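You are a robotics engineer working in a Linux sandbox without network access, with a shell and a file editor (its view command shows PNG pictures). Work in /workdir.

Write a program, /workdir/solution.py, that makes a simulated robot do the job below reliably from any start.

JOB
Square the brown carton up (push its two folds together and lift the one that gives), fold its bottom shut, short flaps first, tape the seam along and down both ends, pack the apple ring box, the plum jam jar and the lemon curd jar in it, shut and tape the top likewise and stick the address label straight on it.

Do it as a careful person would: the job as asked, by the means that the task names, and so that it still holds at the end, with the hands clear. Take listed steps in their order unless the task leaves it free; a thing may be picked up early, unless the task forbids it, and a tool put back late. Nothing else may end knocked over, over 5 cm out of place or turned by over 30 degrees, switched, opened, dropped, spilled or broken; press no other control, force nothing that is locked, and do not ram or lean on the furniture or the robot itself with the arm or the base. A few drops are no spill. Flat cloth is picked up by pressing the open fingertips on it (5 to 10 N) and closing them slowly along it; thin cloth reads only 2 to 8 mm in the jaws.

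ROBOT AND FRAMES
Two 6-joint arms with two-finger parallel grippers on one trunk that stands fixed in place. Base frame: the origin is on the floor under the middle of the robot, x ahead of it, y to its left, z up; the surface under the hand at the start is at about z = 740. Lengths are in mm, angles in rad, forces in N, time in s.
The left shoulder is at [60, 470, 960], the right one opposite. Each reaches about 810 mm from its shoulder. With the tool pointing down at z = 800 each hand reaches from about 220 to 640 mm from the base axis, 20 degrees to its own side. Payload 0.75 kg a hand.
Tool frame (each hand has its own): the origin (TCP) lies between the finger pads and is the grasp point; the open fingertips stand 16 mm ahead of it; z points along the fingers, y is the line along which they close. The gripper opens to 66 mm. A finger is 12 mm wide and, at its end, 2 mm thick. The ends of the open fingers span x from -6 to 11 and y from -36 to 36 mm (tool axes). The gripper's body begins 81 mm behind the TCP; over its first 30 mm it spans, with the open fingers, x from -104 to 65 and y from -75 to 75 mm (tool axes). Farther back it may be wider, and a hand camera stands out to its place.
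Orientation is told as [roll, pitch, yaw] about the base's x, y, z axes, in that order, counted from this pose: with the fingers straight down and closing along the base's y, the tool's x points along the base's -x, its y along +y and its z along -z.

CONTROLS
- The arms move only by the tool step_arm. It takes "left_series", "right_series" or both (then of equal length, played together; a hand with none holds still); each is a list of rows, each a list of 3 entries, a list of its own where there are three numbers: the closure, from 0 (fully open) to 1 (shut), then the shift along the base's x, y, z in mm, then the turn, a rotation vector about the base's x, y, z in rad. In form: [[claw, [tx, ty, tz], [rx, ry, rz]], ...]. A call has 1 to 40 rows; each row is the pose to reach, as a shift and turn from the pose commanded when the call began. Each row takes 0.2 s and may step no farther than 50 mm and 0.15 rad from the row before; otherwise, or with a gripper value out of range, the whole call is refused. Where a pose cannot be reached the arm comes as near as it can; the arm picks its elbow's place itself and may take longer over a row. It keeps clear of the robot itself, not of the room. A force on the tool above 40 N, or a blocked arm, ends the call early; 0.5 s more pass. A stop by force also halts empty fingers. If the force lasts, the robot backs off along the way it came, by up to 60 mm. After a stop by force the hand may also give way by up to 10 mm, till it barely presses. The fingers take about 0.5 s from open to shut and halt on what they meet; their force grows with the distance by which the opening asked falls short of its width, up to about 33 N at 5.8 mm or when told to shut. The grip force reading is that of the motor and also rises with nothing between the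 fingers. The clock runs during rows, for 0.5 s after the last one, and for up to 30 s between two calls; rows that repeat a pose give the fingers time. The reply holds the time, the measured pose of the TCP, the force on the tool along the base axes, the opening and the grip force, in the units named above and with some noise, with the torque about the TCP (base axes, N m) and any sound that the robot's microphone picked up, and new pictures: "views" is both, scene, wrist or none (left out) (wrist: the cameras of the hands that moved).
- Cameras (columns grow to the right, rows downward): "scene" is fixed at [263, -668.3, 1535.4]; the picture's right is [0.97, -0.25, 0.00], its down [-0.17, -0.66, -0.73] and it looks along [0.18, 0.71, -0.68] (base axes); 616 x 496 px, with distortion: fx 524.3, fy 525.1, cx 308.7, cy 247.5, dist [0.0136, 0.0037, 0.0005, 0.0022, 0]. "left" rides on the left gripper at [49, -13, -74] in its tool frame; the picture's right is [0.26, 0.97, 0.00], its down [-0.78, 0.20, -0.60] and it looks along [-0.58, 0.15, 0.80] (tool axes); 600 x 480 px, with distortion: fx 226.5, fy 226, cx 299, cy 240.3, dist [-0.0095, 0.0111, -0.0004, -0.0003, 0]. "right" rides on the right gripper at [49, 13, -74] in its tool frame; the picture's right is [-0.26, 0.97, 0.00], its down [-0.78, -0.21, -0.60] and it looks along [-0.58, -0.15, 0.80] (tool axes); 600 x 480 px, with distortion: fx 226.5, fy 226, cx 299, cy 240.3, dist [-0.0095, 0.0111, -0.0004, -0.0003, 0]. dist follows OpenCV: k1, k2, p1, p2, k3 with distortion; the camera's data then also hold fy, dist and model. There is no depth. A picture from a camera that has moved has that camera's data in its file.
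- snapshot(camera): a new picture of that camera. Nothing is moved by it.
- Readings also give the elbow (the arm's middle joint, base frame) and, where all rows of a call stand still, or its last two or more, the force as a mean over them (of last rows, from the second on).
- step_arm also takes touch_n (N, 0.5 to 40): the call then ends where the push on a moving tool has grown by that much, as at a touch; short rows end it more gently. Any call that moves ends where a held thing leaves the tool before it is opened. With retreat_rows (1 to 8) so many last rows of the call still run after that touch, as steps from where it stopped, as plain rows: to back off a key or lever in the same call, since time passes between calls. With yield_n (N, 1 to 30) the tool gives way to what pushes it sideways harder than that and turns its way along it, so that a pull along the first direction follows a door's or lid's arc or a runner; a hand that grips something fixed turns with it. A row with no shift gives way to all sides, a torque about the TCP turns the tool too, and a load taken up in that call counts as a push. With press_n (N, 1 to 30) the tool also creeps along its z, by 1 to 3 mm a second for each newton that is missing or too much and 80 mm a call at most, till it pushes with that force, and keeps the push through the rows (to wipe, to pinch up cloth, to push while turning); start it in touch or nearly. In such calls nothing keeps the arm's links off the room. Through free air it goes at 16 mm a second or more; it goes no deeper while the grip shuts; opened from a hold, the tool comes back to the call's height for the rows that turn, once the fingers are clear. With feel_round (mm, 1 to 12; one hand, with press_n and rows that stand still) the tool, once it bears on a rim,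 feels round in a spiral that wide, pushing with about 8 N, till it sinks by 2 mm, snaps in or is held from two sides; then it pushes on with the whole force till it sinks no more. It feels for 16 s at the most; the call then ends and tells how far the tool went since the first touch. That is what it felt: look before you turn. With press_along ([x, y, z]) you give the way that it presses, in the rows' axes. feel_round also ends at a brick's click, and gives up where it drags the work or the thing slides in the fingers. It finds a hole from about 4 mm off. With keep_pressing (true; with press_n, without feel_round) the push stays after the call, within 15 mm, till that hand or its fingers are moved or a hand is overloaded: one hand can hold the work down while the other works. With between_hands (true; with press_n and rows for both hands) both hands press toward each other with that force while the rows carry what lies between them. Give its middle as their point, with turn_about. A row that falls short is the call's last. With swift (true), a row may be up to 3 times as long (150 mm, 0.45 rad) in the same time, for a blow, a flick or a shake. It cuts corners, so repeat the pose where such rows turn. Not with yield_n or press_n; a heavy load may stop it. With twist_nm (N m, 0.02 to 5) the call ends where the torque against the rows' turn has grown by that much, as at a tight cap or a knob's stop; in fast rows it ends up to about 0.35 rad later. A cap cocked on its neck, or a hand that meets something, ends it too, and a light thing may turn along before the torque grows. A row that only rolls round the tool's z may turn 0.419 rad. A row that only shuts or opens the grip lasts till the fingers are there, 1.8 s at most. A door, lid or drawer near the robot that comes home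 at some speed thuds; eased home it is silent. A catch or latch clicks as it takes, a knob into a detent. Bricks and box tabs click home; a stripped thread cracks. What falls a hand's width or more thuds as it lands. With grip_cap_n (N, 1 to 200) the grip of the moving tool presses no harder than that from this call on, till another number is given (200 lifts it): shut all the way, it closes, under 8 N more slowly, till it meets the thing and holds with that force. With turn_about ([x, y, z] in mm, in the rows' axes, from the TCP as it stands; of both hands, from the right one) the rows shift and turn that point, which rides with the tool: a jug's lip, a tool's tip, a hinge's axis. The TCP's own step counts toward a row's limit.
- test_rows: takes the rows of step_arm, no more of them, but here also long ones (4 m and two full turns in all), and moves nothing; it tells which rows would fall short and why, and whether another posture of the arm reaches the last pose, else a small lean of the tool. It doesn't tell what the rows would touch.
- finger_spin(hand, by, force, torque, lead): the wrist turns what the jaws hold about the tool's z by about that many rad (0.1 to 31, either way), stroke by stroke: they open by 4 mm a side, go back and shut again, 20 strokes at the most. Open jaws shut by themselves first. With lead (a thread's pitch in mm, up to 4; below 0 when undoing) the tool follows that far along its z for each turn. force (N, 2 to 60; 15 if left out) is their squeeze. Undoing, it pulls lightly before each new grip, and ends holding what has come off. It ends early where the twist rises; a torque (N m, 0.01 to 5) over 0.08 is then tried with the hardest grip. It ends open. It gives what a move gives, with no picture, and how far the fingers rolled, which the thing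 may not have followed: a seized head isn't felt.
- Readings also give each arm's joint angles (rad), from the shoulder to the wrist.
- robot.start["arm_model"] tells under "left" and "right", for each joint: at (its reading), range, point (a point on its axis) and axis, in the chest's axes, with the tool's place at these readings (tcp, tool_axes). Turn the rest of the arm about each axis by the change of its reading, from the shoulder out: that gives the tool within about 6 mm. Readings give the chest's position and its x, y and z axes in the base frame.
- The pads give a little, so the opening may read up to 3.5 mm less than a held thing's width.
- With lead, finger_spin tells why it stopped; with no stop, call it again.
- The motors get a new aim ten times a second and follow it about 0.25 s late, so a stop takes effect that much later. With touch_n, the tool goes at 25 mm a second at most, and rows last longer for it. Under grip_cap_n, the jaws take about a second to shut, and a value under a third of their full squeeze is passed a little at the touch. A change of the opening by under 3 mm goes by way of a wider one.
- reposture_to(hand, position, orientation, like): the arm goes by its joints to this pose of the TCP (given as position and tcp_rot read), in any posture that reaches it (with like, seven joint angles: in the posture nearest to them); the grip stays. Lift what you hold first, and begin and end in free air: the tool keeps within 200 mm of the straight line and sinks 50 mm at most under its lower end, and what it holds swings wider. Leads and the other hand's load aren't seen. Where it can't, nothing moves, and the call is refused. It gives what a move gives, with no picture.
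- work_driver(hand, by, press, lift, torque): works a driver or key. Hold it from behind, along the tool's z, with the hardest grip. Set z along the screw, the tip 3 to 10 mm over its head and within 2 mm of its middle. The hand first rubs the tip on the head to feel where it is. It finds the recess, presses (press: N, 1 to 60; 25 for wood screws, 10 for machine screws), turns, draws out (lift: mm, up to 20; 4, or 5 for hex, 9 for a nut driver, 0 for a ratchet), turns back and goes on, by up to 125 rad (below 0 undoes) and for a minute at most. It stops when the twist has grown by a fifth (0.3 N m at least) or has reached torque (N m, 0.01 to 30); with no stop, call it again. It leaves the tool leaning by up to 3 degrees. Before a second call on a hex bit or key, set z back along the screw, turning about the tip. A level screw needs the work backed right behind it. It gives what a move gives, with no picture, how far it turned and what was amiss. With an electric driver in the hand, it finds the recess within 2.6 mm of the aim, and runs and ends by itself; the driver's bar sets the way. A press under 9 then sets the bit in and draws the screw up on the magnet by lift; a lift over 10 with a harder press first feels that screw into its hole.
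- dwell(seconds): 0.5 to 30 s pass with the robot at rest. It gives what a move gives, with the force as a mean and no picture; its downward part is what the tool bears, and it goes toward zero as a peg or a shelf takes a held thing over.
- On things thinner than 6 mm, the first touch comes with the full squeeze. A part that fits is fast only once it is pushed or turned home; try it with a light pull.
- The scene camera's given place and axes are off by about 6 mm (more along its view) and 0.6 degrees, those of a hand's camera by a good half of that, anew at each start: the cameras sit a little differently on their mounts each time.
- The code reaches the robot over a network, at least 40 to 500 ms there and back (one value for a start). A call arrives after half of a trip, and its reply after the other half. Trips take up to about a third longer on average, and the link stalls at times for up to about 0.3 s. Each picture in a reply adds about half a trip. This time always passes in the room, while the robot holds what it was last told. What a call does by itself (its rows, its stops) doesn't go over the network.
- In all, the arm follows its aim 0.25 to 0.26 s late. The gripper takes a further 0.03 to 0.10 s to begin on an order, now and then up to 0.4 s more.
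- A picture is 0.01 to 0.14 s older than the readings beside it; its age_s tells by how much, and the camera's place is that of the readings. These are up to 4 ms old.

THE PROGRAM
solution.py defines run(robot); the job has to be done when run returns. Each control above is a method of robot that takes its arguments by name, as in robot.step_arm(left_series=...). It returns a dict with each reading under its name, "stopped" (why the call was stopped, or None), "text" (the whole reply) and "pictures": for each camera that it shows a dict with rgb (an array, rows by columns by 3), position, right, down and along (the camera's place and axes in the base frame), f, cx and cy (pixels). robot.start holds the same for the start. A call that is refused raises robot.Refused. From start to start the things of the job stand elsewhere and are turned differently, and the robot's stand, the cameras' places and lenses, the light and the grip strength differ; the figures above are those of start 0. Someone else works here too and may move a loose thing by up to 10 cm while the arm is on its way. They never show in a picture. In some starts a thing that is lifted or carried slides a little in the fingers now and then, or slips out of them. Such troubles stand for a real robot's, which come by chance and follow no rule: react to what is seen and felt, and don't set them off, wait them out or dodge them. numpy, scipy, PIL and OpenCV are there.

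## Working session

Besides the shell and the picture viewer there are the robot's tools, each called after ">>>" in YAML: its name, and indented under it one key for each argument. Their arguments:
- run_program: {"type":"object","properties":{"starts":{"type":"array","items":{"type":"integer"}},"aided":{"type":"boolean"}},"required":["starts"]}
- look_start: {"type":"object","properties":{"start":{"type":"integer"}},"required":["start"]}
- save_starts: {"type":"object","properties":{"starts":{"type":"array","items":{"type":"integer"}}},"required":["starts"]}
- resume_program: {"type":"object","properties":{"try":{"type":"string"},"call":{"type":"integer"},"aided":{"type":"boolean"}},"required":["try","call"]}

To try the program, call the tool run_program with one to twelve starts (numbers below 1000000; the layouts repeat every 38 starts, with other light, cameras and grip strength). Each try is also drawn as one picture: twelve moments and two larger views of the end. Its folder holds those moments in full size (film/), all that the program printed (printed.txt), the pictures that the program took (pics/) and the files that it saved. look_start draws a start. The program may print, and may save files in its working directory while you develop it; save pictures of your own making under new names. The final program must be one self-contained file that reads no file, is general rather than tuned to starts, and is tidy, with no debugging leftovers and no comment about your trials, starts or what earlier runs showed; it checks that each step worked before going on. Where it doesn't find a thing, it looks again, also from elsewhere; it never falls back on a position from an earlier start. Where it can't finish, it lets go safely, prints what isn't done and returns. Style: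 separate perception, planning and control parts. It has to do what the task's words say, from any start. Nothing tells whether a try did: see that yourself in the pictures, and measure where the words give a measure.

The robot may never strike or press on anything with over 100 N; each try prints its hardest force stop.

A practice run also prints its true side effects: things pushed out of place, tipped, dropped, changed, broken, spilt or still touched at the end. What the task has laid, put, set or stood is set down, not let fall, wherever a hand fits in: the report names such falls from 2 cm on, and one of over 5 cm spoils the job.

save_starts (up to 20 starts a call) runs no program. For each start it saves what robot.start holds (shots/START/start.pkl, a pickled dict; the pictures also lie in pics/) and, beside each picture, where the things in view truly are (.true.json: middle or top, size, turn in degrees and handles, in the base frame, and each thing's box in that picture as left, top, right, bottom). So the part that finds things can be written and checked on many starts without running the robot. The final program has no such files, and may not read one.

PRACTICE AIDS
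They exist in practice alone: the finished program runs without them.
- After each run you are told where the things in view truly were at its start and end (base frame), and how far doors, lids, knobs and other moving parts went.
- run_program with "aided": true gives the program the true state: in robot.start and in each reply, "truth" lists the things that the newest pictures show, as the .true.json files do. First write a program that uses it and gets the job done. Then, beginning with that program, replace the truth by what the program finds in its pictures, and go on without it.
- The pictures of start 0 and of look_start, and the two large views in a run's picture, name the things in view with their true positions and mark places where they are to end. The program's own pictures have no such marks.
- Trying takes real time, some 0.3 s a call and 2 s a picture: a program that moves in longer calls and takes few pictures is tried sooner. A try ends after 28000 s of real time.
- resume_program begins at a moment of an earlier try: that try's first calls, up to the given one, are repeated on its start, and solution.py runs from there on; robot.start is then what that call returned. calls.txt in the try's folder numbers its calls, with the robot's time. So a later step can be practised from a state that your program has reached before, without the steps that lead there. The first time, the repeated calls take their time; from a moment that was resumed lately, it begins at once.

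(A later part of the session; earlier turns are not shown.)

```bash
cd /workdir; cat dev/job.py
```

```text
from lib import *
def lean(a,t): t=np.radians(t); return tool(a*np.sin(t)-Z*np.cos(t),y=np.cross(Z,a))
def st(b,t):
    T=b.T; b.log('#%d'%b.n,t,'L',b.tp('left').round(),b.force('left').round(),'R',b.tp('right').round(),b.force('right').round(),'th',T['left wall']['now'],T['brown carton']['centre'],T['brown carton']['yaw'],T['brown carton']['tilt'])
def qs(b): b.log('   q',*[np.degrees(b.qd[h]).round() for h in H])
ROOM=[slab(0,900,-900,600,742),slab(-300,200,-600,600,835),slab(250,700,60,400,815),slab(300,680,-600,-400,800),slab(660,900,-400,100,850),slab(700,900,-400,100,1005)]
def square(b,spot):
    def th(): return b.T['left wall']['now']
    for n,dz in enumerate((0,1.5,-1.5,3,0)):
        o,u,v=b.frame(); o[2]=742
        def dirn(a): return u*np.cos(np.radians(a))+Z*np.sin(np.radians(a))
        L=o-u*105; Rf=o+u*265; zr=8.9+dz-2.1
        if n==0: b.go(left=[tip(L-u*16+Z*150,lean(u,10),.4)],right=[tip(Rf+u*16+Z*150,lean(-u,20),.4)],hold=3)
        b.go(left=tip(L-u*14+Z*20,lean(u,15)),right=tip(Rf+u*12+Z*20,lean(-u,40)),fl=0*u,fr=0*u,hold=2)
        a=tip(Rf+u*8+Z*zr,lean(-u,40))
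        b.go(left=tip(L-u*6-Z*4,lean(u,15)),right=a,step=6); settle(b,right=a)
        b.go(left=tip(L-u*3-Z*4,lean(u,15)),right=(b.aim('right')[0]-u*6,),fl=u*6,fr=-u*8,least=4,step=6)
        for ph,f in ((4,12),(8,16),(12,19)):
            b.go(right=tip(L+dirn(ph)*372+Z*zr,lean(-u,40)),fl=u*f*.7,fr=-dirn(ph)*f,step=8); st(b,'p%d'%ph)
            if th()>5: break
        if th()>5 or b.fake: break
        b.go(right=tip(Rf+u*2+Z*(zr+2),lean(-u,40)),fl=u*5,fr=-u*7,step=8)
    else: return
    o,u,v=b.frame(); o[2]=742; piv=o+u*105
    def hold(piv,u,a,ph,f,tl,tr,**k):
        def dirn(a): return u*np.cos(np.radians(a))+Z*np.sin(np.radians(a))
        l=piv+210*dirn(180-ph); r=piv+160*dirn(a-ph); d=unit(l-r)
        b.go(left=tip(l+d*5,lean(u,tl)),right=tip(r-d*4+Z*1,lean(-u,tr)),fl=-d*f,fr=d*f,step=10,**k); st(b,'a%d/%d'%(a,ph))
    for k in ((35,3,10,15,40),(50,10,9,18,35),(70,27,7,23,35),(100,43,6,42,38),(135,58,8,58,46)): hold(piv,u,*k)
    u1=-Y; p1=V(spot[0],spot[1]+80,742)
    hold(piv+Z*20,u,135,58,8,58,46); hold(p1+Z*20,u1,135,58,8,58,46); hold(p1,u1,135,58,8,58,46,views='scene')
    for k in ((125,68,3,60,52),(110,75,2,60,55),(100,78,0,60,55)): hold(p1,u1,*k)
    b.go(right=[(b.aim('right')[0]-Y*35,)],step=10); st(b,'drop')
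    b.go(left=[(b.aim('left')[0]+Y*35+Z*15,)],right=[(b.aim('right')[0]-Y*10+Z*60,)],step=10,views='scene'); st(b,'lying')
def clamp(c,phi,gap,t=65):
    G=Ry(phi-90); return dict(left=tip(c+Y*gap[0],G@lean(-Y,t)),right=tip(c-Y*gap[1],G@lean(Y,t)))
def turn(b,c0,c1,lift,body,open0=(20,20),t1=65,f=7):
    """c0,c1: clamp centre before and after"""
    k=clamp(c0+Z*40,0,(80+open0[0]+15,80+open0[1]+15))
    for h in H: b.move(h,k[h],ROOM+[body],flip=True,g=.1)
    b.go(**clamp(c0,0,(80+open0[0],80+open0[1])),step=15)
    b.go(**clamp(c0,0,(82,82)),step=8); st(b,'near')
    b.go(**clamp(c0,0,(82,82)),fl=-Y*f,fr=Y*f,least=4,views='scene'); st(b,'clamped')
    top=max(c0[2],c1[2])+lift
    W=[clamp(V(c0[0],c0[1],top),0,(82,82))]+[clamp(V(*(c0+(c1-c0)*a/90)[:2],top),a,(82,82),65+(t1-65)*a/90) for a in range(10,91,10)]
    b.go(**{h:[w[h] for w in W] for h in H},step=12,views='scene'); st(b,'turned'); qs(b)
    b.go(**clamp(c1,90,(82,82),t1),step=6); st(b,'down')
    b.go(**clamp(c1,90,(82,82),t1),fl=0*Y,fr=0*Y,least=3)
    b.go(**clamp(c1,90,(110,110),t1),step=8,views='scene'); st(b,'free')
def arc(e,hinge,r,a,off=4): a=np.radians(a); return hinge+r*(Z*np.cos(a)+e*np.sin(a))-off*(e*np.cos(a)-Z*np.sin(a))
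FLAT=V(1,1,0)
def close(b,c):
    """c: middle of the rim (long flaps' hinge height)"""
    body=box(c-Z*49,(220,170,260))
    RL=lean(Rz(-25)@X,56); RR=Rx(10)@lean(-Y,0)
    hn=c-X*107-Z*4+Y*8; hf=c+X*107-Z*4-Y*6
    def near(a,r=55): return tip(arc(X,hn,r,a),RL)
    def far(a): return tip(arc(-X,hf,71,a)-X*33-RR[:,0]*2.75,RR)
    b.move('left',tip(hn-X*35+Z*60,RL),ROOM+[body],g=1)
    b.move('right',tip(far(0)[0]+X*15+Z*30,RR),ROOM+[body],g=0,flip=False)
    b.go(left=(near(0)[0]-X*8,RL),right=(far(0)[0]+X*12,RR),step=8)
    t=follow(b,left=[near(0)],right=[far(0)],tag='0')
    follow(b,t,left=[near(a) for a in(12,28,44,60)],right=[far(a) for a in(10,22,34,46)],fl=X*3,fr=-X*3,tag='s')
    follow(b,t,left=[near(a) for a in(74,84)],right=[far(a) for a in(54,60)],fl=-Z*4,fr=-Z*2-X,tag='s')
    follow(b,t,right=[far(a) for a in(75,88,95)],fr=-Z*5,tag='s',views='scene'); st(b,'')
    b.go(left=(b.aim('left')[0]+Z*35-X*30,),right=(b.aim('right')[0],),fl=0*Z,fr=-Z*8,step=8); b.carton('held'); st(b,'')
def longs(b,c):
    body=box(c-Z*49,(220,170,260)); t={h:np.zeros(3) for h in H}
    R2=lean(-Y,48)@Rz(-90); up=R2[:,1]*np.sign(R2[2,1]); hl=c+Y*82-X*8
    def lf(a,r,s): return tip(arc(-Y,hl-Y*s,r,a)-up*34-R2[:,0]*2.75,R2,0)
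    b.go(left=(b.aim('left')[0]+Z*40-X*70,))
    b.go(right=(b.aim('right')[0]-Y*14,),step=8)
    b.move('left',(lf(0,68,0)[0]+Y*30+Z*20,R2),ROOM+[body],g=0,flip=False,margin=15)
    follow(b,t,left=[lf(*k) for k in((0,68,0),(15,66,4),(32,64,10),(48,62,16),(62,58,20))],fl=-Y*2-Z*4,tag='l',views='scene'); st(b,'')
    b.go(right=[(b.aim('right')[0]+Z*20-Y*15,),(b.aim('right')[0]+Z*100-Y*25,)],left=[(lf(*k)[0]+t['left'],R2) for k in((68,55,21),(74,51,22),(80,47,23),(86,44,24))],fl=-Z*8,fr=0*Z,step=6); b.carton('right off')
    b.go(left=(lf(90,44,24)[0]+t['left']*FLAT,R2),fl=-Z*16,least=3); st(b,'press')
    R3=lean(Y,35); hr=c-Y*(82+24)+X*0
    def rf(a,s=0): return tip(arc(Y,hr+Y*s,66,a),R3)
    b.move('right',tip(hr-Y*35+Z*70,R3),ROOM+[body],g=.4,flip=False)
    follow(b,t,right=[rf(*k) for k in((0,0),(15,3),(30,5),(45,5),(60,5))],fr=Y*3-Z*2,tag='r',cap=15)
    follow(b,t,right=[rf(a,5) for a in(75,88)],fr=-Z*6,tag='b',views='scene',cap=15); st(b,'')
def top(b):
    if b.mem['stage']>10: c,e,n=base(b); return c+Z*98,e,n
    if b.fake: return V(410,-130,919),X,Y
    T=b.T['brown carton']; e=Rz(T['yaw'])@X; e=e*np.sign(e[0]); n=np.cross(Z,e); sk=b.T['left wall']['now']-90
    return V(*(np.array(T['centre'])-n*81.5+e*1.42*sk)[:2],T['centre'][2]+48),e,n
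def takeover(b):
    c,e,n=top(b); R=lean(Rz(40)@-n,53); p=c-e*52-n*4+Z*8
    b.go(left=(b.aim('left')[0]+Z*75+Y*25,),fl=0*Z,step=12); b.carton('left off')
    b.go(left=tip(p+n*45+Z*85,R,0)); b.carton('turned')
    t=follow(b,left=[tip(p+n*a+Z*z,R) for a,z in((28,56),(12,28),(0,5))],fl=-Z*3,tag='h')
    b.go(left=tip(p+t['left']*FLAT-Z*4,R),fl=-Z*22,least=3); st(b,'press')
    b.go(right=(b.aim('right')[0]+Z*80-Y*40,),fr=0*Z,step=12,views='scene'); b.carton('right off')
def getgun(b):
    from gun import graspT
    h='right'; c,e,n=top(b); body=box(c-Z*89,(220,170,180))
    c=V(487,-477,769); G=Rz(19); g=graspT(); p,R=c+G@g[0],G@g[1]
    b.move(h,(p+Z*70,R),ROOM+[body],g=.3,flip=False)
    b.go(right=(p+Z*6,R),step=10); settle(b,right=(p,R),tol=1); b.snap(h); b.go(right=(None,None,1),hold=4); st(b,'grip')
    b.load[h]=(.3,g[1].T@(V(30,-5,0)-g[0]))
    b.go(right=(p+Z*60,R),step=8); b.go(right=(p+Z*200,R),step=20)
    P=[(34,9,0,58),(139,-52,0,30),(100,-35,0,30),(-130,-16,0,22),(-90,-16,0,22)]
    b.mem['at']={h:g[1].T@(V(139,-52,0)-g[0])}
    b.mem['held']={h:np.array([[*(g[1].T@(V(*k[:3])-g[0])),k[3]] for k in P])}
def tape(b,F=10,W=6):
    from gun import graspT,gunR,gtool,roller
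    h='right'; g=graspT(); g=(g[0]+V(3,-2,0),g[1]); c,e,n=top(b); c=c+Z*2; body=box(c-Z*89,(220,170,180)); t=np.zeros(3)
    def go(x,z,al,nrm=None,f=0,drag=0,**k):
        N=0*Z if nrm is None else e*np.sin(np.radians(nrm))+Z*np.cos(np.radians(nrm)); D=np.cross(N,n); G=gunR(-e,al)
        ext=N*f-D*drag; a=G@unit(V(36,180,0)); flex=.55*ext+2.9*a*(a@ext)+n*12; P=c+e*x+Z*z
        b.go(right=gtool(P+t-flex,G,g),fr=-ext,**{'step':5,'turn':.06,**k})
        r=roller(b,g)[0]+flex; E=P-r; t[:]=np.clip(t+.7*(E-N*(N@E) if nrm in(None,0,90,-90) else n*(n@E)),-15,15); r=r-c
        T=b.T['blue tape gun']; s_=unit(Rz(0)@(np.array(T['centre'])-T['handles'][0])); s_=ex(n*np.radians(11.2))@s_; tr=np.array(T['centre'])+139*s_-52*np.cross(-n,s_)-c
        b.log('#%d %d,%d rol %s true %s t %s F %s M %.2f'%(b.n,x,z,V(r@e,r@n,r[2]).round(),V(tr@e,tr@n,tr[2]).round(),t.round(),b.force(h).round(),b.o['right_moment']@n),b.T['back wall']['centre'],b.o['right_finger_gap'])
    if np.linalg.norm(roller(b,g)[0]-c-e*145)>60: b.move(h,gtool(c+e*145+Z*30-n*12,gunR(-e,-14),g),ROOM+[body],flip=False)
    go(135,-45,-12,step=10); go(126,-45,-12,views='both'); go(120.5,-45,-12,90,W,least=4,hold=3)
    go(120.5,-25,-12,90,W,2); go(120.5,-2,-12,90,W,2,views='both')
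    go(119,9,-13,55,W,2,least=3); go(112,13,-14,20,7,2,least=3); go(100,12,-15,0,F,2,least=3); go(65,12,-20,0,F,2); go(25,12,-24,0,F,2,views='both')
    p,R=b.aim('left'); c,e,n=top(b); c=c+Z*2; R1=lean(-n,50); p1=c+n*62-e*10
    b.go(left=(p+Z*30,R),fl=0*Z,least=2); b.go(left=tip(p1+Z*35,R1,1),step=15); b.go(left=tip(p1,R1),fl=-Z*22,step=8,views='scene'); st(b,'moved')
    c,e,n=top(b); c=c+Z*2
    go(-25,12,-32,0,F,2); go(-70,12,-42,0,9,2,views='both'); c,e,n=top(b); c=c+Z*2; go(-104,12,-52,0,8,2,views='both')
    go(-116,11,-55,0,4,2,least=3); go(-128,4,-57,least=3); go(-130,-14,-58,least=3); go(-120.5,-16,-58,-90,6,1,least=4); go(-120.5,-32,-58,-90,6,2); go(-120.5,-50,-58,-90,6,2,views='both')
    for al in(-50,-44,-38): go(-120.5-max(0,al+41)*.45,-50,al,-90,6)
    b.snap('scene'); go(-145,-50,-38); go(-150,40,-42,step=10,views='both')
def putgun(b,height=180):
    from gun import graspT
    h='right'; c,e,n=top(b); body=box(V(c[0],c[1],742+height/2),(220,170,height))
    p,R=b.aim('left'); b.go(left=(p+Z*70+Y*60,R),fl=0*Z)
    c=V(487,-477,769); G=Rz(19); g=graspT(); p,R=c+G@g[0],G@g[1]
    b.move(h,(p+Z*110,R),ROOM[:3]+ROOM[4:]+[body],flip=False); b.go(right=(p+Z*25,R),step=15); settle(b,right=(p+Z*25,R),tol=2,n=1); b.snap(h); b.thing('blue tape gun')
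    b.load[h]=None; b.mem['at']={}; b.mem['held']={}
    b.go(right=(b.aim(h)[0]-Z*25,R),step=5,views='wrist'); st(b,'down'); b.thing('blue tape gun')
    b.go(right=(None,None,.3),hold=3); b.go(right=(b.aim(h)[0]+Z*90,R),step=15,views='wrist'); b.thing('blue tape gun')
def roll(b,c0,c1,top,body,phi0=0,t1=50,g=.25,f=7):
    def clamp(c,phi,gap,t=65):
        G=Ry(phi0+phi-90); return dict(left=tip(c+Y*gap,G@lean(-Y,t)),right=tip(c-Y*gap,G@lean(Y,t)))
    k=clamp(c0+Z*30,0,118)
    for h in H: b.move(h,k[h],ROOM+[body],flip=True,g=g)
    b.go(**clamp(c0,0,102),step=15); b.go(**clamp(c0,0,82),step=8); st(b,'near')
    b.go(**clamp(c0,0,82),fl=-Y*f,fr=Y*f,least=4,views='scene'); st(b,'clamped')
    W=[clamp(V(c0[0],c0[1],top),0,82)]+[clamp(V(*(c0+(c1-c0)*a/90)[:2],top+(c1[2]+30-top)*max(0,a-50)/40),a,82,65+(t1-65)*a/90) for a in range(10,91,10)]
    b.go(**{h:[w[h] for w in W] for h in H},step=12,views='scene'); st(b,'turned'); qs(b)
    b.go(**clamp(c1,90,82,t1),step=6); st(b,'down')
    b.go(**clamp(c1,90,82,t1),fl=0*Y,fr=0*Y,least=3)
    b.go(**clamp(c1,90,110,t1),step=8,views='scene'); st(b,'free')
def flip1(b,spot):
    c,e,n=top(b); c0=V(c[0],c[1],885); roll(b,c0,V(spot[0]+50,(c[1]+spot[1])/2,742+108),742+200,box(c-Z*89,(220,170,180)),phi0=10)
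def flip2(b,spot):
    T=b.T['brown carton']; c=V(T['centre'][0],T['centre'][1]-81.5,742+108) if not b.fake else V(spot[0]+35,-105,850)
    roll(b,c+V(-18,0,50),V(spot[0]+50,spot[1],742+3+70),742+200,box(c-X*40,(180,170,216)),t1=42)
GOODS=('apple ring box','plum jam jar','lemon curd jar')
def base(b):
    if b.fake: return V(389,-162,742),X,Y
    T=b.T['brown carton']; e=Rz(T['yaw'])@X; e=e*np.sign(e[0]); n=np.cross(Z,e); sk=90-b.T['left wall']['now']
    return V(*(np.array(T['centre'])-n*81.5+e*1.42*sk)[:2],742),e,n
def pick(b,h,name,a,t,off=0):
    c,e,n=base(b); T=b.T[name]; p=np.array(T['centre']); hh=T['size'][2]
    others=[box(b.T[k]['centre'],b.T[k]['size'],b.T[k]['yaw']) for k in GOODS if k!=name]; room=ROOM[:2]+ROOM[3:]+others+[box(c+Z*90,(220,170,180)),slab(490,650,170,330,815)]
    R=lean(a,t); G=p+Z*(hh/2-8)+a*off-R[:,0]*2.75
    b.move(h,(G+Z*60,R),room+[box(p,T['size'],T['yaw'])],g=0); b.go(**{h:(G+Z*28,R)},step=12); settle(b,**{h:(G+Z*28,R)},tol=1); b.snap(h)
    b.go(**{h:(b.aim(h)[0]-Z*28,R)},step=6); b.go(**{h:(None,None,1)},hold=4); b.say('grip',[h])
    b.load[h]=(.15,R.T@(p-G)); b.go(**{h:(G+Z*30,R)},step=8,views='wrist'); b.say('lift',[h]); b.thing(name)
    return G,R,room
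def relay(b,name,to,a1,t=25):
    h='left'; T=b.T[name]; a=Rz(T['yaw'])@X if 'box' in name else unit(V(1,-1,0)); a=a*np.sign(-a[1]); G,R,room=pick(b,h,name,a,t)
    R1=lean(a1,t); G1=V(*to,0)-R1[:,0]*2.75*FLAT+Z*G[2]
    b.go(left=[(G+Z*95,R),(G1+Z*95,R1),(G1+Z*20,R1)],step=20); settle(b,left=(G1+Z*20,R1),tol=1.5,n=1)
    b.load[h]=None; b.go(left=(b.aim(h)[0]-Z*20,R1),step=5); b.say('down',[h]); b.go(left=(None,None,0),hold=3); b.go(left=(b.aim(h)[0]+Z*60,R1),step=12,views='both'); b.thing(name)
    b.go(left=(V(330,300,960),R1))
    if b.fake: T['centre'][:2]=to; T['yaw']=np.degrees(np.arctan2(a1[1],a1[0]))
def pack(b,name,se,sn,t=24,off=0,tilt=11):
    h='right'; c,e,n=base(b); T=b.T[name]; hh=T['size'][2]; a=Rz(T['yaw'])@X if 'box' in name else unit(V(.3,1,0)); a=a*np.sign(a[1])
    G,R,room=pick(b,h,name,a,t,off); u=unit(FLAT*(SH[h]-G))
    b.go(right=[(G+Z*100+u*10,R),(G+Z*200+u*45,R)],step=20); b.thing(name)
    R=lean(n*sn,t); K=ex(-n*se*np.radians(tilt))
    def at(x,z,K=K): return (c+e*x*se+n*35*sn+Z*z-K@R[:,0]*2.75,K@R)
    z0=7+(hh-8)*np.cos(np.radians(tilt))+26*np.sin(np.radians(tilt))
    if sn<0: b.go(right=(c+Z*262,lean(e,t)),step=20)
    b.go(right=at(14,z0+190),step=20); settle(b,right=at(14,z0+190),tol=1.5,n=1); b.say('mouth',[h]); b.snap('scene'); b.thing(name); tr=b.aim(h)[0]-b.pose(h)[0]
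    def go(x,z,**k): p,R=at(x,z); b.go(right=(p+tr,R),**k)
    go(22,z0+60,step=14); go(34,z0+15,step=8,views='scene'); b.say('low',[h]); b.thing(name); b.carton()
    b.load[h]=None; go(34,z0-2,step=4); b.say('down',[h]); b.go(right=[(None,None,g) for g in(.3,.2,.1,0)],hold=2,views='wrist'); b.thing(name)
    go(30,z0+30,step=6,views='both'); b.thing(name); b.carton()
    go(15,z0+150,step=15,views='both'); b.thing(name); b.carton()
def getlabel(b,th=12):
    h='left'; c,e,n=base(b); T=b.T['address label']; u=Rz(T['yaw'])@Y; u=u*np.sign(u[0]); p=np.array(T['centre'])-u*(57-17)
    R=lean(u,90-th)@Rz(90); room=ROOM[:2]+ROOM[3:]+[box(c+Z*50,(220,170,102)),box(p+u*66-Z*38,(120,118,75),T['yaw'])]
    b.move(h,tip(p-u*50+Z*15,R),room,g=.6); b.go(left=tip(p-u*28,R),step=8); settle(b,left=tip(p-u*28,R),tol=.7); b.snap(h); b.snap('scene')
    b.go(left=(b.aim(h)[0]+u*28,R),step=6); settle(b,left=tip(p,R),tol=.7); b.snap(h); b.go(left=(None,None,1),hold=4,views='both'); b.say('grip',[h]); b.thing('address label')
    p,R=b.aim(h)
    for d,z in((15,3),(40,8),(80,15),(110,60)): b.go(left=(p-u*d+Z*z,R),step=6,views='both'); b.say('pull',[h]); b.thing('address label')
def putlabel(b,th=17):
    h='left'; c,e,n=base(b); c=c+Z*100+n*41; R=lean(e,90-th)@Rz(90); room=ROOM[:2]+ROOM[3:]+[box(c-Z*50-n*41,(220,170,102))]
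    def lab(t): b.thing('address label')
    b.go(left=(b.aim(h)[0]+Z*70,)); b.go(left=tip(V(400,120,940),R)); b.go(left=tip(c-e*28+Z*70,R),views='scene'); settle(b,left=tip(c-e*28+Z*70,R),tol=1); lab(0)
    t=None
    for x,z in((-29,50),(-34,35),(-38,20),(-40,11)): t=follow(b,t,left=[tip(c+e*x+Z*z,R)],views='scene',step=5); b.say('lay',[h]); lab(0)
    R2=lean(n,20)
    b.move('right',tip(c+e*42+Z*30,R2),room,g=1)
    for x in(42,10):
        b.go(right=tip(c+e*x+Z*12,R2),fr=0*Z,step=8); b.go(right=tip(c+e*x,R2),fr=-Z*8,step=4,least=3,views='scene'); b.say('press',['right']); lab(0)
    b.go(left=(None,None,.85),hold=3); p,R=b.aim(h)
    for d in(8,25,60): b.go(left=(p-e*d+Z*d*.2,R),step=4,views='scene'); b.say('out',[h]); lab(0)
    b.go(left=(p-e*60+Z*120+n*100,R))
    b.go(right=tip(c-e*50,R2),fr=-Z*6,step=8,views='scene'); lab(0)
    b.go(right=tip(c-e*50+Z*60,R2),fr=0*Z); b.go(right=(V(400,-330,1000),),views='both'); lab(0); b.carton()
def run(robot):
    b=Bot(robot); b.fake=not hasattr(robot,'reposture_to'); spot=V(395,-115,742)
    if b.n==291 and b.mem['stage']==19: b.mem['stage']=20; p,R=b.aim('right'); b.go(right=[(p-X*25,R),(p-X*28+Z*90,R)],fr=0*X,step=8)
    if b.fake and len(sys.argv)>1: b.mem['stage']=float(sys.argv[1])
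    def stage(n,f):
        if b.mem.get('stage',0)<n: b.log('== stage',n,'after call',b.n); b.mem['stage']=n-1; f(); b.mem['stage']=n; b.keep()
    stage(1,lambda:square(b,spot))
    stage(2,lambda:turn(b,spot+V(-20,0,145),spot+V(40,0,143),45,box(spot+V(0,35,105),(256,230,210)),open0=(50,20)))
    stage(3,lambda:close(b,top(b)[0]))
    stage(4,lambda:longs(b,top(b)[0]))
    stage(5,lambda:takeover(b))
    stage(6,lambda:getgun(b))
    stage(7,lambda:tape(b))
    stage(8,lambda:putgun(b))
    stage(9,lambda:flip1(b,V(395,-120,742)))
    stage(10,lambda:flip2(b,V(395,-120,742)))
    stage(10.5,lambda:b.go(left=[(b.aim('left')[0]+Y*60+Z*90,),(V(330,300,960),)],right=(b.aim('right')[0]+Z*80-Y*40,)))
    stage(11,lambda:pack(b,GOODS[1],1,1))
    stage(12,lambda:relay(b,GOODS[0],(330,90),unit(V(-.2,-1,0))))
    stage(13,lambda:pack(b,GOODS[0],-1,1,24,22))
    stage(14,lambda:relay(b,GOODS[2],(320,90),unit(V(.5,-1,0))))
    stage(15,lambda:pack(b,GOODS[2],1,-1))
    stage(16,lambda:close(b,top(b)[0]))
    stage(17,lambda:longs(b,top(b)[0]))
    stage(18,lambda:takeover(b))
    stage(19,lambda:getgun(b))
    stage(20,lambda:tape(b))
    stage(21,lambda:putgun(b,102))
    stage(22,lambda:getlabel(b))
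    stage(23,lambda:putlabel(b))
if __name__=='__main__':
    from fake import Fake
    os.chdir('/workdir/tmp'); s=pickle.load(open('/workdir/shots/0/start.pkl','rb')); s['truth']=json.load(open('/workdir/shots/0/pics/000_scene.true.json'))['things']+[dict(name='blue tape gun',centre=[0,0,0],handles=[[1,1,1]])]
    try: run(Fake(s))
    finally: print(os.popen('grep -E " q |route" log.txt; tail -n 2 log.txt').read())
```

```bash
cd /workdir; cat dev/plan.py dev/gun.py dev/vis.py dev/fake.py dev/mk.sh; echo; cat dev/cal.py; cat tmp/L tmp/grid.py tmp/crop.py tmp/g.py
```

```text
from kin import *
def _rot(axis,a):
    c,s=np.cos(a),np.sin(a); M=np.zeros((len(a),3,3)); i,j=(0,1) if axis==2 else (2,0)
    M[:,axis,axis]=1; M[:,i,i]=c; M[:,j,j]=c; M[:,i,j]=-s; M[:,j,i]=s; return M
def hand_balls(h,gap):
    g=gap/2; m=-1 if h=='left' else 1
    B=[(0,0,-180,30),(0,0,-140,30),(0,0,-100,30),(-80,0,-120,33),(-45,0,-118,20),(52,13*m,-79,19)]
    for s in(1,-1): B+=[(0,58*s,-93,25),(0,30*s,-93,25),(0,(g+10)*s,-55,26),(1,(g+7)*s,-27,18),(2,(g+4)*s,-6,11),(2.7,(g+1)*s,10,6.5)]
    return np.array(B,float)
def balls(h,Q,hand):
    Q=np.atleast_2d(Q); s=-1 if h=='left' else 1
    A=_rot(2,s*Q[:,0])@_rot(1,Q[:,1]); e=SH[h]+A@V(60,0,300); B=A@_rot(1,Q[:,2]); w=e+B[:,:,2]*300
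    C=B@_rot(2,s*Q[:,3])@_rot(1,Q[:,4])@_rot(2,s*Q[:,5]); p=w+C[:,:,2]*200
    k=np.linspace(0,1,7)[None,:,None]; arm=np.concatenate([e[:,None]+k*(w-e)[:,None],SH[h]+k[:,3:6]*(e-SH[h])[:,None]],1)
    return np.concatenate([arm,p[:,None]+np.einsum('nij,kj->nki',C,hand[:,:3])],1),np.r_[np.full(10,38.),hand[:,3]]
def box(c,size,yaw=0): return np.asarray(c,float),np.asarray(size,float)/2,Rz(yaw)
def slab(x0,x1,y0,y1,z1): return box(V(x0+x1,y0+y1,z1)/2,V(x1-x0,y1-y0,z1))
def clearance(h,Q,hand,boxes,other=None):
    P,r=balls(h,Q,hand); d=np.full(len(P),1e3)
    for c,half,R in boxes:
        e=np.abs((P-c)@R)-half; d=np.minimum(d,(np.linalg.norm(np.maximum(e,0),axis=2)+np.minimum(e.max(2),0)-r).min(1))
    if other is not None: d=np.minimum(d,(np.linalg.norm(P[:,:,None]-other[0],axis=3)-r[:,None]-other[1]-10).min((1,2)))
    return d
WEIGHT=V(500,450,350,200,200,110)
def route(h,q0,q1,hand,boxes,other=None,margin=25):
    m0,m1=np.minimum(clearance(h,np.array([q0,q1]),hand,boxes,other)-1,margin)
    def free(a,b):
        Q=np.linspace(a,b,2+int(np.linalg.norm((b-a)*WEIGHT)/12))
        need=np.minimum(margin,np.minimum(m0+.12*np.linalg.norm((Q-q0)*WEIGHT,axis=1),m1+.12*np.linalg.norm((Q-q1)*WEIGHT,axis=1)))
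        return (clearance(h,Q,hand,boxes,other)>=need).all()
    if free(q0,q1): return [q1]
    rng=np.random.default_rng(0); cost=lambda W:sum(np.linalg.norm((a-b)*WEIGHT) for a,b in zip(W,W[1:]))
    for spread in(60,120,200,300):
        N=np.array([q0+(q1-q0)*t for t in rng.choice([0,0,.25,.5,.75,1,1],160)])+rng.normal(size=(160,6))*spread/WEIGHT
        N=N[((N>LO+.15)&(N<HI-.15)).all(1)&(np.abs(N[:,4])>.25)&((N[:,4]*q0[4]>0)|(N[:,4]*q1[4]>0))]; N=N[clearance(h,N,hand,boxes,other)>margin]
        A=[q for q in N if free(q0,q)]; B=[q for q in N if free(q,q1)]
        for W in sorted(([q0,a,b,q1] for a in A for b in B),key=cost)[:150]:
            if free(W[1],W[2]): return W[2:] if W[1] is W[2] else W[1:]
    raise RuntimeError('no route')
from lib import *
ROLLER=V(139,-52,0)
def gunframe(b):
    t=b.T['blue tape gun']; return np.array(t['centre']),Rz(t['yaw'])
def graspT(s=-41,tau=45,w=-6):
    a=np.radians(tau); return V(s,-16,w),tool(V(np.sin(a),0,-np.cos(a)),y=-Y)
def gunR(d,al):
    w=np.cross(Z,d); n=-Z; s=ex(-w*np.radians(al))@n
    return np.column_stack([s,np.cross(w,s),w])
def gtool(c,G,g): return (c+G@(g[0]-ROLLER),G@g[1])
def roller(b,g,h='right'):
    p,R=b.pose(h); G=R@g[1].T; return p+G@(ROLLER-g[0]),G
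import json,cv2,pickle,glob,os
from kin import *
class Cam:
    def __init__(s,d,rgb=None):
        s.p=np.array(d['position'],float); s.R=ortho(np.column_stack([d['right'],d['down'],d['along']]))
        s.K=np.array([[d['f'],0,d['cx']],[0,d.get('fy',d['f']),d['cy']],[0,0,1.]]); s.D=np.array(d.get('dist',[0]*5),float); s.rgb=rgb
    def proj(s,P):
        X=(np.asarray(P,float).reshape(-1,3)-s.p)@s.R
        z=np.maximum(X[:,2],1e-3); x,y=X[:,0]/z,X[:,1]/z; r=np.minimum(x*x+y*y,4); k1,k2,p1,p2,_=s.D; k=1+k1*r+k2*r*r
        return np.column_stack([s.K[0,0]*(x*k+2*p1*x*y+p2*(r+2*x*x))+s.K[0,2],s.K[1,1]*(y*k+p1*(r+2*y*y)+2*p2*x*y)+s.K[1,2]])
    def ray(s,uv):
        n=cv2.undistortPoints(np.asarray(uv,float).reshape(-1,1,2),s.K,s.D).reshape(-1,2)
        return np.column_stack([n,np.ones(len(n))])@s.R.T
    def hit(s,uv,z):
        d=s.ray(uv); return s.p+d*((z-s.p[2])/d[:,2])[:,None]
    def ortho(s,x0,x1,y0,y1,z,res=1.0):
        xs=np.arange(x1,x0,-res); ys=np.arange(y1,y0,-res)
        X,Y=np.meshgrid(xs,ys,indexing='ij'); uv=s.proj(np.stack([X,Y,np.full_like(X,z)],-1)).reshape(*X.shape,2).astype(np.float32)
        return cv2.remap(s.rgb,uv[...,0],uv[...,1],cv2.INTER_CUBIC)
def loadpic(f):
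    f=f.replace('.png','')
    return Cam(json.load(open(f+'.json')),cv2.imread(f+'.png')[:,:,::-1].copy())
def save(f,rgb): cv2.imwrite(f,rgb[:,:,::-1])
import sys,pickle,os,importlib
sys.path.insert(0,'/workdir/dev')
from lib import *
class Fake:
    "perfect-tracking stand-in: checks rows and IK offline"
    class Refused(Exception): pass
    def __init__(s,start):
        s.start=start; s.o=dict(start); s.q={h:np.delete(start[h+'_joint angles'],2) for h in H}; s.p={h:(np.array(start[h+'_position'],float),rpy(start[h+'_tcp_rot'])) for h in H}; s.t=0
    def rep(s):
        o=dict(s.o); o.update(time=s.t,stopped=None,text='',pictures={})
        for h in H: o[h+'_position']=list(s.p[h][0]); o[h+'_tcp_rot']=list(Rot.from_matrix(s.p[h][1]@R0).as_euler('xyz')); o[h+'_joint angles']=list(np.insert(s.q[h],2,0))
        return o
    def step_arm(s,**k):
        for h in H:
            if h+'_series' not in k: continue
            p0,R0_=s.p[h]
            for g,d,r in k[h+'_series']:
                p,R=p0+d,ex(r)@R0_; q=iknear(h,p,R,s.q[h])
                if np.linalg.norm(p-s.p[h][0])>50 or np.linalg.norm(rv(R@s.p[h][1].T))>.15: print('!! row too long',h,p)
                if not ok(q): print('!! unreachable',h,p,q); continue
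                if np.abs(q-s.q[h]).max()>.3: print('!! joint jump',h,p.round(),np.degrees(q-s.q[h]).round())
                s.q[h]=q; s.p[h]=(p,R)
        s.t+=.2*len(k.get('left_series') or k['right_series'])+.7
        return s.rep()
    def dwell(s,seconds): s.t+=seconds; return s.rep()
    def snapshot(s,camera): return s.rep()
#!/bin/bash
# dev wrapper: solution.py imports the experiment
cp /workdir/dev/$1.py /tmp/_e.py
(echo "import sys; sys.path.insert(0,'/workdir/dev')"; cat /workdir/dev/$1.py) > /workdir/solution.py
echo ${2:-0} > /workdir/tmp/counter

from vis import *
from scipy.optimize import least_squares
from scipy.ndimage import map_coordinates as mc
import copy,sys
def samp(im,uv): return mc(im,[uv[...,1],uv[...,0]],order=1,mode='nearest')
def chans(rgb):
    f=rgb.astype(np.float32); s=f.sum(2)+10
    g=(f[...,1]-f[...,0])/s; dark=(f.max(2)<75)&(g<0.05)
    return g,f.mean(2),cv2.dilate(cv2.morphologyEx(dark.astype(np.uint8),cv2.MORPH_OPEN,np.ones((7,7))),np.ones((7,7)))>0
def seg(a,b,d=8):
    a,b=np.array(a,float),np.array(b,float); n=max(2,int(np.linalg.norm(b-a)/d)); t=(np.arange(n)+.5)/n
    return a+t[:,None]*(b-a),np.tile(unit(b-a),(n,1))
def fr(x,y,a): return V(x,y,0),Rz(a)
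def moved(c,x):
    d=copy.copy(c); d.p=c.p+x[:3]; d.R=ex(x[3:]/300)@c.R; return d
MATP=[];K=[]
for a,b in[((-170,-210),(170,-210)),((170,-210),(170,210)),((170,210),(-170,210)),((-170,210),(-170,-210))]:
    MATP.append(seg(a+(741,),b+(741,))); K+=[0]*len(MATP[-1][0])
for y in range(-175,176,50): MATP.append(seg((-153,y,742),(153,y,742))); K+=[1]*len(MATP[-1][0])
for x in range(-150,151,50): MATP.append(seg((x,-193,742),(x,193,742))); K+=[1]*len(MATP[-1][0])
MP,MT=(np.vstack(z) for z in zip(*MATP)); MK=np.array(K)
SP,ST=(np.vstack(z) for z in zip(seg((55,52,753),(55,124,753),5),seg((55,-52,753),(55,-124,753),5)))
def on_carton(P,c,car,m):
    d=P-c.p; Q=c.p+d*((752-c.p[2])/d[:,2])[:,None]; r=np.zeros(len(P),bool)
    for X in(P,Q):
        L=(X-car[0])@car[1]; r|=(abs(L[:,0]-80)<185+m)&(abs(L[:,1])<128+m)
    return r
def coarse(c,mat,car):
    g,y,dark=chans(c.rgb); G=(g>0.04).astype(np.float32)
    X,Y=np.meshgrid(np.arange(-230,231,8.),np.arange(-270,271,8.)); L=np.column_stack([X.ravel(),Y.ravel(),np.full(X.size,742.)])
    P=L@mat[1].T+mat[0]; e=((abs(L[:,0])<170)&(abs(L[:,1])<210)&~on_carton(P,c,car,0)).astype(float)
    x=np.zeros(6); w=(~dark).astype(np.float32)
    for sg in(10,5,2.5):
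        W=cv2.GaussianBlur(w,(0,0),sg); B=cv2.GaussianBlur(G*w,(0,0),sg)/(W+1e-3)
        uv=moved(c,x).proj(P); m=(uv[:,0]>0)&(uv[:,0]<g.shape[1])&(uv[:,1]>0)&(uv[:,1]<g.shape[0])&(samp(w,uv)>.5)
        E=cv2.GaussianBlur(e.reshape(X.shape),(0,0),sg*1.3/8+.2).ravel()
        x=least_squares(lambda x:np.r_[(samp(B,moved(c,x).proj(P[m]))-E[m]),x[:3]/8,x[3:]/60],x,diff_step=None,x_scale=5,max_nfev=25,jac=lambda x:np.column_stack([(np.r_[(samp(B,moved(c,x+d).proj(P[m]))-samp(B,moved(c,x-d).proj(P[m]))),2*d[:3]/8,2*d[3:]/60]) for d in np.eye(6)*.5])).x
    return x
def edges(c,ch,mat,car,r):
    g,y,dark=ch
    P=np.vstack([MP@mat[1].T+mat[0],SP@car[1].T+car[0]]); T=np.vstack([MT@mat[1].T,ST@car[1].T]); K=np.r_[MK,np.full(len(SP),2)]
    uv=c.proj(P); t=c.proj(P+T)-uv; t/=np.linalg.norm(t,axis=1)[:,None]; n=np.column_stack([t[:,1],-t[:,0]])
    n*=np.sign(((c.proj(P+np.cross(T,[0,0,1]))-uv)*n).sum(1))[:,None]
    s=np.arange(-r-3,r+3.1,.5); U=uv[:,None,None]+s[None,:,None,None]*n[:,None,None]+np.array([-1.5,0,1.5])[None,None,:,None]*t[:,None,None]
    good=(U.min((1,2,3))>1)&(U[...,0].max((1,2))<g.shape[1]-2)&(U[...,1].max((1,2))<g.shape[0]-2)&((P-c.p)@c.R[:,2]>30)&(~on_carton(P,c,car,5)|(K==2))&(samp(dark.astype(np.float32),U).max((1,2))<.1)
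    G=samp(g,U).mean(2); Y=np.log(samp(y,U).mean(2)+5); R=samp(c.rgb[...,0].astype(np.float32),U).mean(2); R=R/(R.mean(1,keepdims=True)+5)
    step=(R[:,8:-4]-R[:,4:-8])*((G[:,:-12]>.03)&(G[:,12:]<.0))/.25
    ridge=Y[:,6:-6]-np.maximum(Y[:,2:-10],Y[:,10:-2]); val=np.minimum(Y[:,:-12],Y[:,12:])-Y[:,6:-6]
    S=np.where(K[:,None]==0,step,np.where(K[:,None]==1,ridge/.05*((G[:,:-12]>.04)&(G[:,12:]>.04)),val/.25))
    i=np.clip(S.argmax(1),1,S.shape[1]-2); k=np.arange(len(i)); a,b,d=S[k,i-1],S[k,i],S[k,i+1]
    off=s[6:-6][i]+np.clip(.25*(a-d)/np.minimum(a-2*b+d,-1e-6),-.3,.3)
    good&=(b>1)&(S.argmax(1)==i)
    return np.where(good)[0],(uv+off[:,None]*n)[good],n[good]
def pts(mat,car): return np.vstack([MP@mat[1].T+mat[0],SP@car[1].T+car[0]])
def fine(c,x,mat,car):
    ch=chans(c.rgb); P=pts(mat,car)
    for r in(7,5,3,2):
        i,uv,n=edges(moved(c,x),ch,mat,car,r)
        f=lambda x:np.r_[((moved(c,x).proj(P[i])-uv)*n).sum(1),x/300]
        s=least_squares(f,x,loss='soft_l1',f_scale=.4); x=s.x
    return x,(i,uv,n),np.median(abs(s.fun)),np.sqrt(np.diag(np.linalg.inv(s.jac.T@s.jac)))*.3
if __name__=='__main__':
    np.set_printoptions(precision=1,suppress=True,linewidth=200)
    d='../data/cal%s/'%sys.argv[1]; Hs=pickle.load(open(d+'hist.pkl','rb'))
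    T={}
    for h_ in Hs: T.update({t['name'][13:] or 'c':t for t in h_['truth'] if 'carton' in t['name']})
    o=V(*T['c']['centre']); w=V(*T['back wall']['pivot'])-o; car=fr(o[0],o[1],np.degrees(np.arctan2(w[1],w[0])))
    sc=loadpic(d+'000_scene'); g=chans(sc.ortho(200,700,-550,200,742,2))[0]>.05; g[:,:int((200-car[0][1]-130)/2)]=0
    g=cv2.morphologyEx(g.astype(np.uint8),cv2.MORPH_OPEN,np.ones((3,3))); ys,xs=np.nonzero(g); (cx,cy),wh,an=cv2.minAreaRect(np.column_stack([xs,ys])); print(wh,an)
    m=V(700-2*cy,200-2*cx,-((an+45)%90-45))
    m=V(*map(float,sys.argv[2:5])) if len(sys.argv)>2 else m
    fs=sorted(glob.glob(d+'*t.png'))[2:]; O=[h for h in Hs[1:] if 'left' in h['cams'] or 'right' in h['cams']]
    cams=[loadpic(f) for f in fs]; X=[coarse(c,fr(*m),car) for c in cams]
    for it in range(3):
        F=[fine(c,x,fr(*m),car) for c,x in zip(cams,X)]; X=[f[0] for f in F]
        # slide mat+cameras together so that the slots agree
        if it<2:
            sl=[];
            for c,x in zip(cams,X):
                i,uv,n=edges(moved(c,x),chans(c.rgb),fr(*m),car,9); k=i>=len(MP)
                if k.sum()>10: sl.append((moved(c,x).hit(uv[k],753)-car[0])@car[1])
            sl=np.vstack(sl); a=np.median(sl[sl[:,1]>0],0); e=np.median(sl[sl[:,1]<0],0); print('slots',a,e)
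            da=np.degrees((a[0]-e[0])/(a[1]-e[1])); du=55-(a[0]+e[0])/2; dv=-(np.percentile(sl[:,1],99)+np.percentile(sl[:,1],1))/2
            sh=car[1]@V(du,0,0); m=m+V(sh[0],sh[1],da); X=[x+np.r_[sh,0,0,0] for x in X]; print(m)
    out=[]
    for f,c,r,o in zip(fs,cams,F,O):
        h='left' if 'left' in f else 'right'; t=moved(c,r[0]); p=np.array(o[h+'_position']); dR=t.R@c.R.T
        out.append(dict(h=h,cam=c,obs=r[1],o=o,x=r[0],sd=r[3],res=r[2])); c.rgb=None
        if len(out)%4==0: print(h[0],len(r[1][0]),'%.2f'%r[2],'dTCP',t.p+dR@(p-c.p)-p,'rot(tool)',np.degrees(rv(dR))@rpy(o[h+'_tcp_rot']),'sd',r[3][:3])
    pickle.dump((out,m,car),open(d+'fit.pkl','wb'))
#!/bin/bash
ls -d /workdir/runs/[0-9]* | sort -t/ -k4,4n | tail -${1:-1} | head -1
#!/usr/bin/env python3
# usage: grid.py out cols scale files...   (wrist pictures are turned upright)
import sys,cv2,numpy as np,os
out,cols,sc=sys.argv[1],int(sys.argv[2]),float(sys.argv[3])
ims=[]
for f in sys.argv[4:]:
    im=cv2.imread(f)
    if im is None: print('missing',f); continue
    b=os.path.basename(f)
    if ('_left' in b or '_right' in b): im=im[::-1,::-1].copy()
    im=cv2.resize(im,None,fx=sc,fy=sc,interpolation=cv2.INTER_CUBIC if sc>1 else cv2.INTER_AREA)
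    cv2.putText(im,b[:-4],(4,16),0,0.55,(0,255,255),1,cv2.LINE_AA)
    ims.append(im)
H=max(i.shape[0] for i in ims);W=max(i.shape[1] for i in ims)
ims=[cv2.copyMakeBorder(i,0,H-i.shape[0],0,W-i.shape[1],0) for i in ims]
while len(ims)%cols: ims.append(np.zeros_like(ims[0]))
cv2.imwrite(out,np.vstack([np.hstack(ims[k:k+cols]) for k in range(0,len(ims),cols)]))
#!/usr/bin/env python3
# crop.py out cols scale x0 y0 x1 y1 files
import sys,cv2,numpy as np,os
out,cols,sc=sys.argv[1],int(sys.argv[2]),float(sys.argv[3]); x0,y0,x1,y1=map(int,sys.argv[4:8]); I=[]
for f in sys.argv[8:]:
    im=cv2.resize(cv2.imread(f)[y0:y1,x0:x1],None,fx=sc,fy=sc,interpolation=cv2.INTER_CUBIC); cv2.putText(im,os.path.basename(f)[:-4],(4,16),0,.55,(0,255,255),1,cv2.LINE_AA); I.append(im)
while len(I)%cols: I.append(I[0]*0)
cv2.imwrite(out,np.vstack([np.hstack(I[k:k+cols]) for k in range(0,len(I),cols)]))
import sys; sys.path.insert(0,'/workdir/dev')
from vis import *
import pickle
cal=pickle.load(open('dev/cal_start0.pkl','rb')); print({k:np.round(v,2) for k,v in cal.items()})
hist=pickle.load(open('runs/022_start0/hist.pkl','rb'))
def cam(n,f):
    c=loadpic(f); H=[h for h in hist if h['n']==n][0]
    pr=np.array(H['right_position']); Rr=rpy(H['right_tcp_rot']); p,R=H['true']['right']
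    c.p=p+R@(Rr.T@(c.p-pr)+cal['right'][9:12]); c.R=R@ex(np.radians(cal['right'][12:15]))@Rr.T@c.R
    return c
c=cam(1,'data/gun/001_right')
o=V(487,-477,0); a=np.radians(19); e1=V(np.cos(a),np.sin(a),0); e2=V(-np.sin(a),np.cos(a),0)
ims=[]
for z in (794,742):
    s=np.arange(-170,170,.25); t=np.arange(70,-70,-.25); S,T=np.meshgrid(s,t)
    uv=c.proj(o+S[...,None]*e1+T[...,None]*e2+V(0,0,z)).reshape(*S.shape,2).astype(np.float32)
    im=cv2.remap(c.rgb,uv[...,0],uv[...,1],cv2.INTER_CUBIC); im=(255*(im/255.)**.7).astype('uint8')
    for k in range(-160,170,20): cv2.line(im,((k+170)*4,0),((k+170)*4,12),(255,0,0)); cv2.putText(im,str(k),((k+170)*4-10,26),0,.4,(255,0,0))
    for k in range(-60,70,20): cv2.line(im,(0,(70-k)*4),(12,(70-k)*4),(255,0,0)); cv2.putText(im,str(k),(14,(70-k)*4+4),0,.4,(255,0,0))
    ims.append(im)
save('tmp/a.png',np.vstack(ims))
im=cv2.imread('data/gun/002_right.png')[::-1,::-1][170:300,240:350]; im2=cv2.imread('data/gun/004_right.png')[::-1,::-1][50:230,315:425]
g=lambda a,k:cv2.resize((255*(a/255.)**.6).astype('uint8'),(110*k,780),interpolation=cv2.INTER_CUBIC)
cv2.imwrite('tmp/b.png',np.hstack([g(im,6),g(im2,4)]))
```

>>> resume_program:
  try: "051_start0"
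  call: 314
  aided: true

```text
start 0: the program crashed; ended at 755 s after 2 calls; force stops 0; side effects: pc label is still touched; picture: runs/052_start0/film.png
truly, at the start (base frame, mm): brown carton middle [465.0, -14.0, 744.0], turned -89.0 degrees; apple ring box middle [408.0, 199.0, 771.0], turned 111.0 degrees; brown carton inside top [422.0, -15.0, 825.0], turned -89.0 degrees; plum jam jar middle [296.0, 109.0, 775.0], turned 28.0 degrees; lemon curd jar middle [309.0, 197.0, 775.0], turned 20.0 degrees; address label middle [569.0, 248.0, 815.0], turned -124.0 degrees; brown carton left bottom flap middle [379.0, 9.0, 750.0], turned to 0.0 degrees (shut 90.0, open 0.0); brown carton front bottom flap middle [376.0, -16.0, 744.0], turned to 0.0 degrees (shut 90.0, open 0.0); brown carton back bottom flap middle [379.0, -176.0, 753.0], turned to 0.0 degrees (shut 90.0, open 0.0); brown carton left wall middle [464.0, 11.0, 750.0], turned to 2.0 degrees (shut 90.0, open 0.0); brown carton right bottom flap middle [383.0, -201.0, 747.0], turned to -0.0 degrees (shut 90.0, open 0.0); brown carton back wall middle [467.0, -174.0, 753.0], turned to 178.0 degrees (shut 90.0, open 0.0); brown carton right wall middle [468.0, -199.0, 747.0], turned to 2.0 degrees (shut 90.0, open 0.0); brown carton left top flap middle [549.0, 13.0, 750.0], turned to 0.0 degrees (shut 90.0, open 0.0); brown carton front top flap middle [553.0, -12.0, 744.0], turned to 0.0 degrees (shut 90.0, open 0.0); brown carton back top flap middle [556.0, -172.0, 753.0], turned to 0.0 degrees (shut 90.0, open 0.0)
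truly, at the end (base frame, mm): brown carton middle [389.0, -80.0, 792.0], turned -1.0 degrees; address label middle [435.0, 119.0, 918.0], turned -91.0 degrees; blue tape gun middle [490.0, -476.0, 769.0], turned 18.0 degrees; brown carton front top flap middle [388.0, -120.0, 840.0], turned to 90.3 degrees (shut 90.0, open 0.0); brown carton back wall middle [388.0, -243.0, 792.0], turned to 91.1 degrees (shut 90.0, open 0.0); label feeder middle [590.0, 233.0, 777.0], turned -124.0 degrees; brown carton left top flap middle [322.0, -159.0, 836.0], turned to 90.0 degrees (shut 90.0, open 0.0); brown carton right top flap middle [454.0, -164.0, 836.0], turned to 90.0 degrees (shut 90.0, open 0.0); brown carton back top flap middle [389.0, -203.0, 840.0], turned to 90.1 degrees (shut 90.0, open 0.0); brown carton back bottom flap middle [389.0, -203.0, 744.0], turned to 90.0 degrees (shut 90.0, open 0.0); brown carton left wall middle [281.0, -159.0, 792.0], turned to 88.9 degrees (shut 90.0, open 0.0); brown carton right wall middle [495.0, -164.0, 792.0], turned to 88.9 degrees (shut 90.0, open 0.0)
truly, parts that move: brown carton left bottom flap turns from 90 (shut) to 0 (open) degrees: 0 at the start, 0 to 0 on the way, 0 at the end; brown carton front bottom flap turns from 90 (shut) to 0 (open) degrees: 0 at the start, 0 to 0 on the way, 0 at the end; brown carton back bottom flap turns from 90 (shut) to 0 (open) degrees: 0 at the start, 0 to 90 on the way, 90 at the end; brown carton left wall turns from 90 (shut) to 0 (open) degrees: 2 at the start, 2 to 88.9 on the way, 88.9 at the end; brown carton right bottom flap turns from 90 (shut) to 0 (open) degrees: -0 at the start, -0 to -0 on the way, -0 at the end; brown carton back wall turns from 90 (shut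) to 0 (open) degrees: 178 at the start, 91.1 to 178 on the way, 91.1 at the end; brown carton right wall turns from 90 (shut) to 0 (open) degrees: 2 at the start, 2 to 88.9 on the way, 88.9 at the end; brown carton left top flap turns from 90 (shut) to 0 (open) degrees: 0 at the start, 0 to 90 on the way, 90 at the end
Traceback (most recent call last):
  File "solution.py", line 238, in run
    stage(23,lambda:putlabel(b))
    ~~~~~^^^^^^^^^^^^^^^^^^^^^^^
  File "solution.py", line 214, in stage
    if b.mem.get('stage',0)<n: b.log('== stage',n,'after call',b.n); b.mem['stage']=n-1; f(); b.mem['stage']=n; b.keep()
                                                                                         ~^^
  File "solution.py", line 238, in <lambda>
    stage(23,lambda:putlabel(b))
                    ~~~~~~~~^^^
  File "solution.py", line 197, in putlabel
    b.go(left=(b.aim(h)[0]+Z*70,)); b.go(left=tip(V(400,120,940),R)); b.go(left=tip(c-e*28+Z*70,R),views='scene'); settle(b,left=tip(c-e*28+Z*70,R),tol=1); lab(0)
                                                                      ~~~~^^^^^^^^^^^^^^^^^^^^^^^^^^^^^^^^^^^^^^^
  File "/workdir/dev/lib.py", line 76, in go
    Rw={h:s.rows(h,w,step,turn) for h,w in W.items()}
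          ~~~~~~^^^^^^^^^^^^^^^
  File "/workdir/dev/lib.py", line 66, in rows
    if not ok(q1): raise RuntimeError('unreach %s %s %s'%(h,p+d*(i+1)/n,q1))
                   ^^^^^^^^^^^^^^^^^^^^^^^^^^^^^^^^^^^^^^^^^^^^^^^^^^^^^^^^^
RuntimeError: unreach left [ 346.6 -119.8  916.7] [ 1.4  1.2  0.5  1.9 -1.3 -3.1]
```

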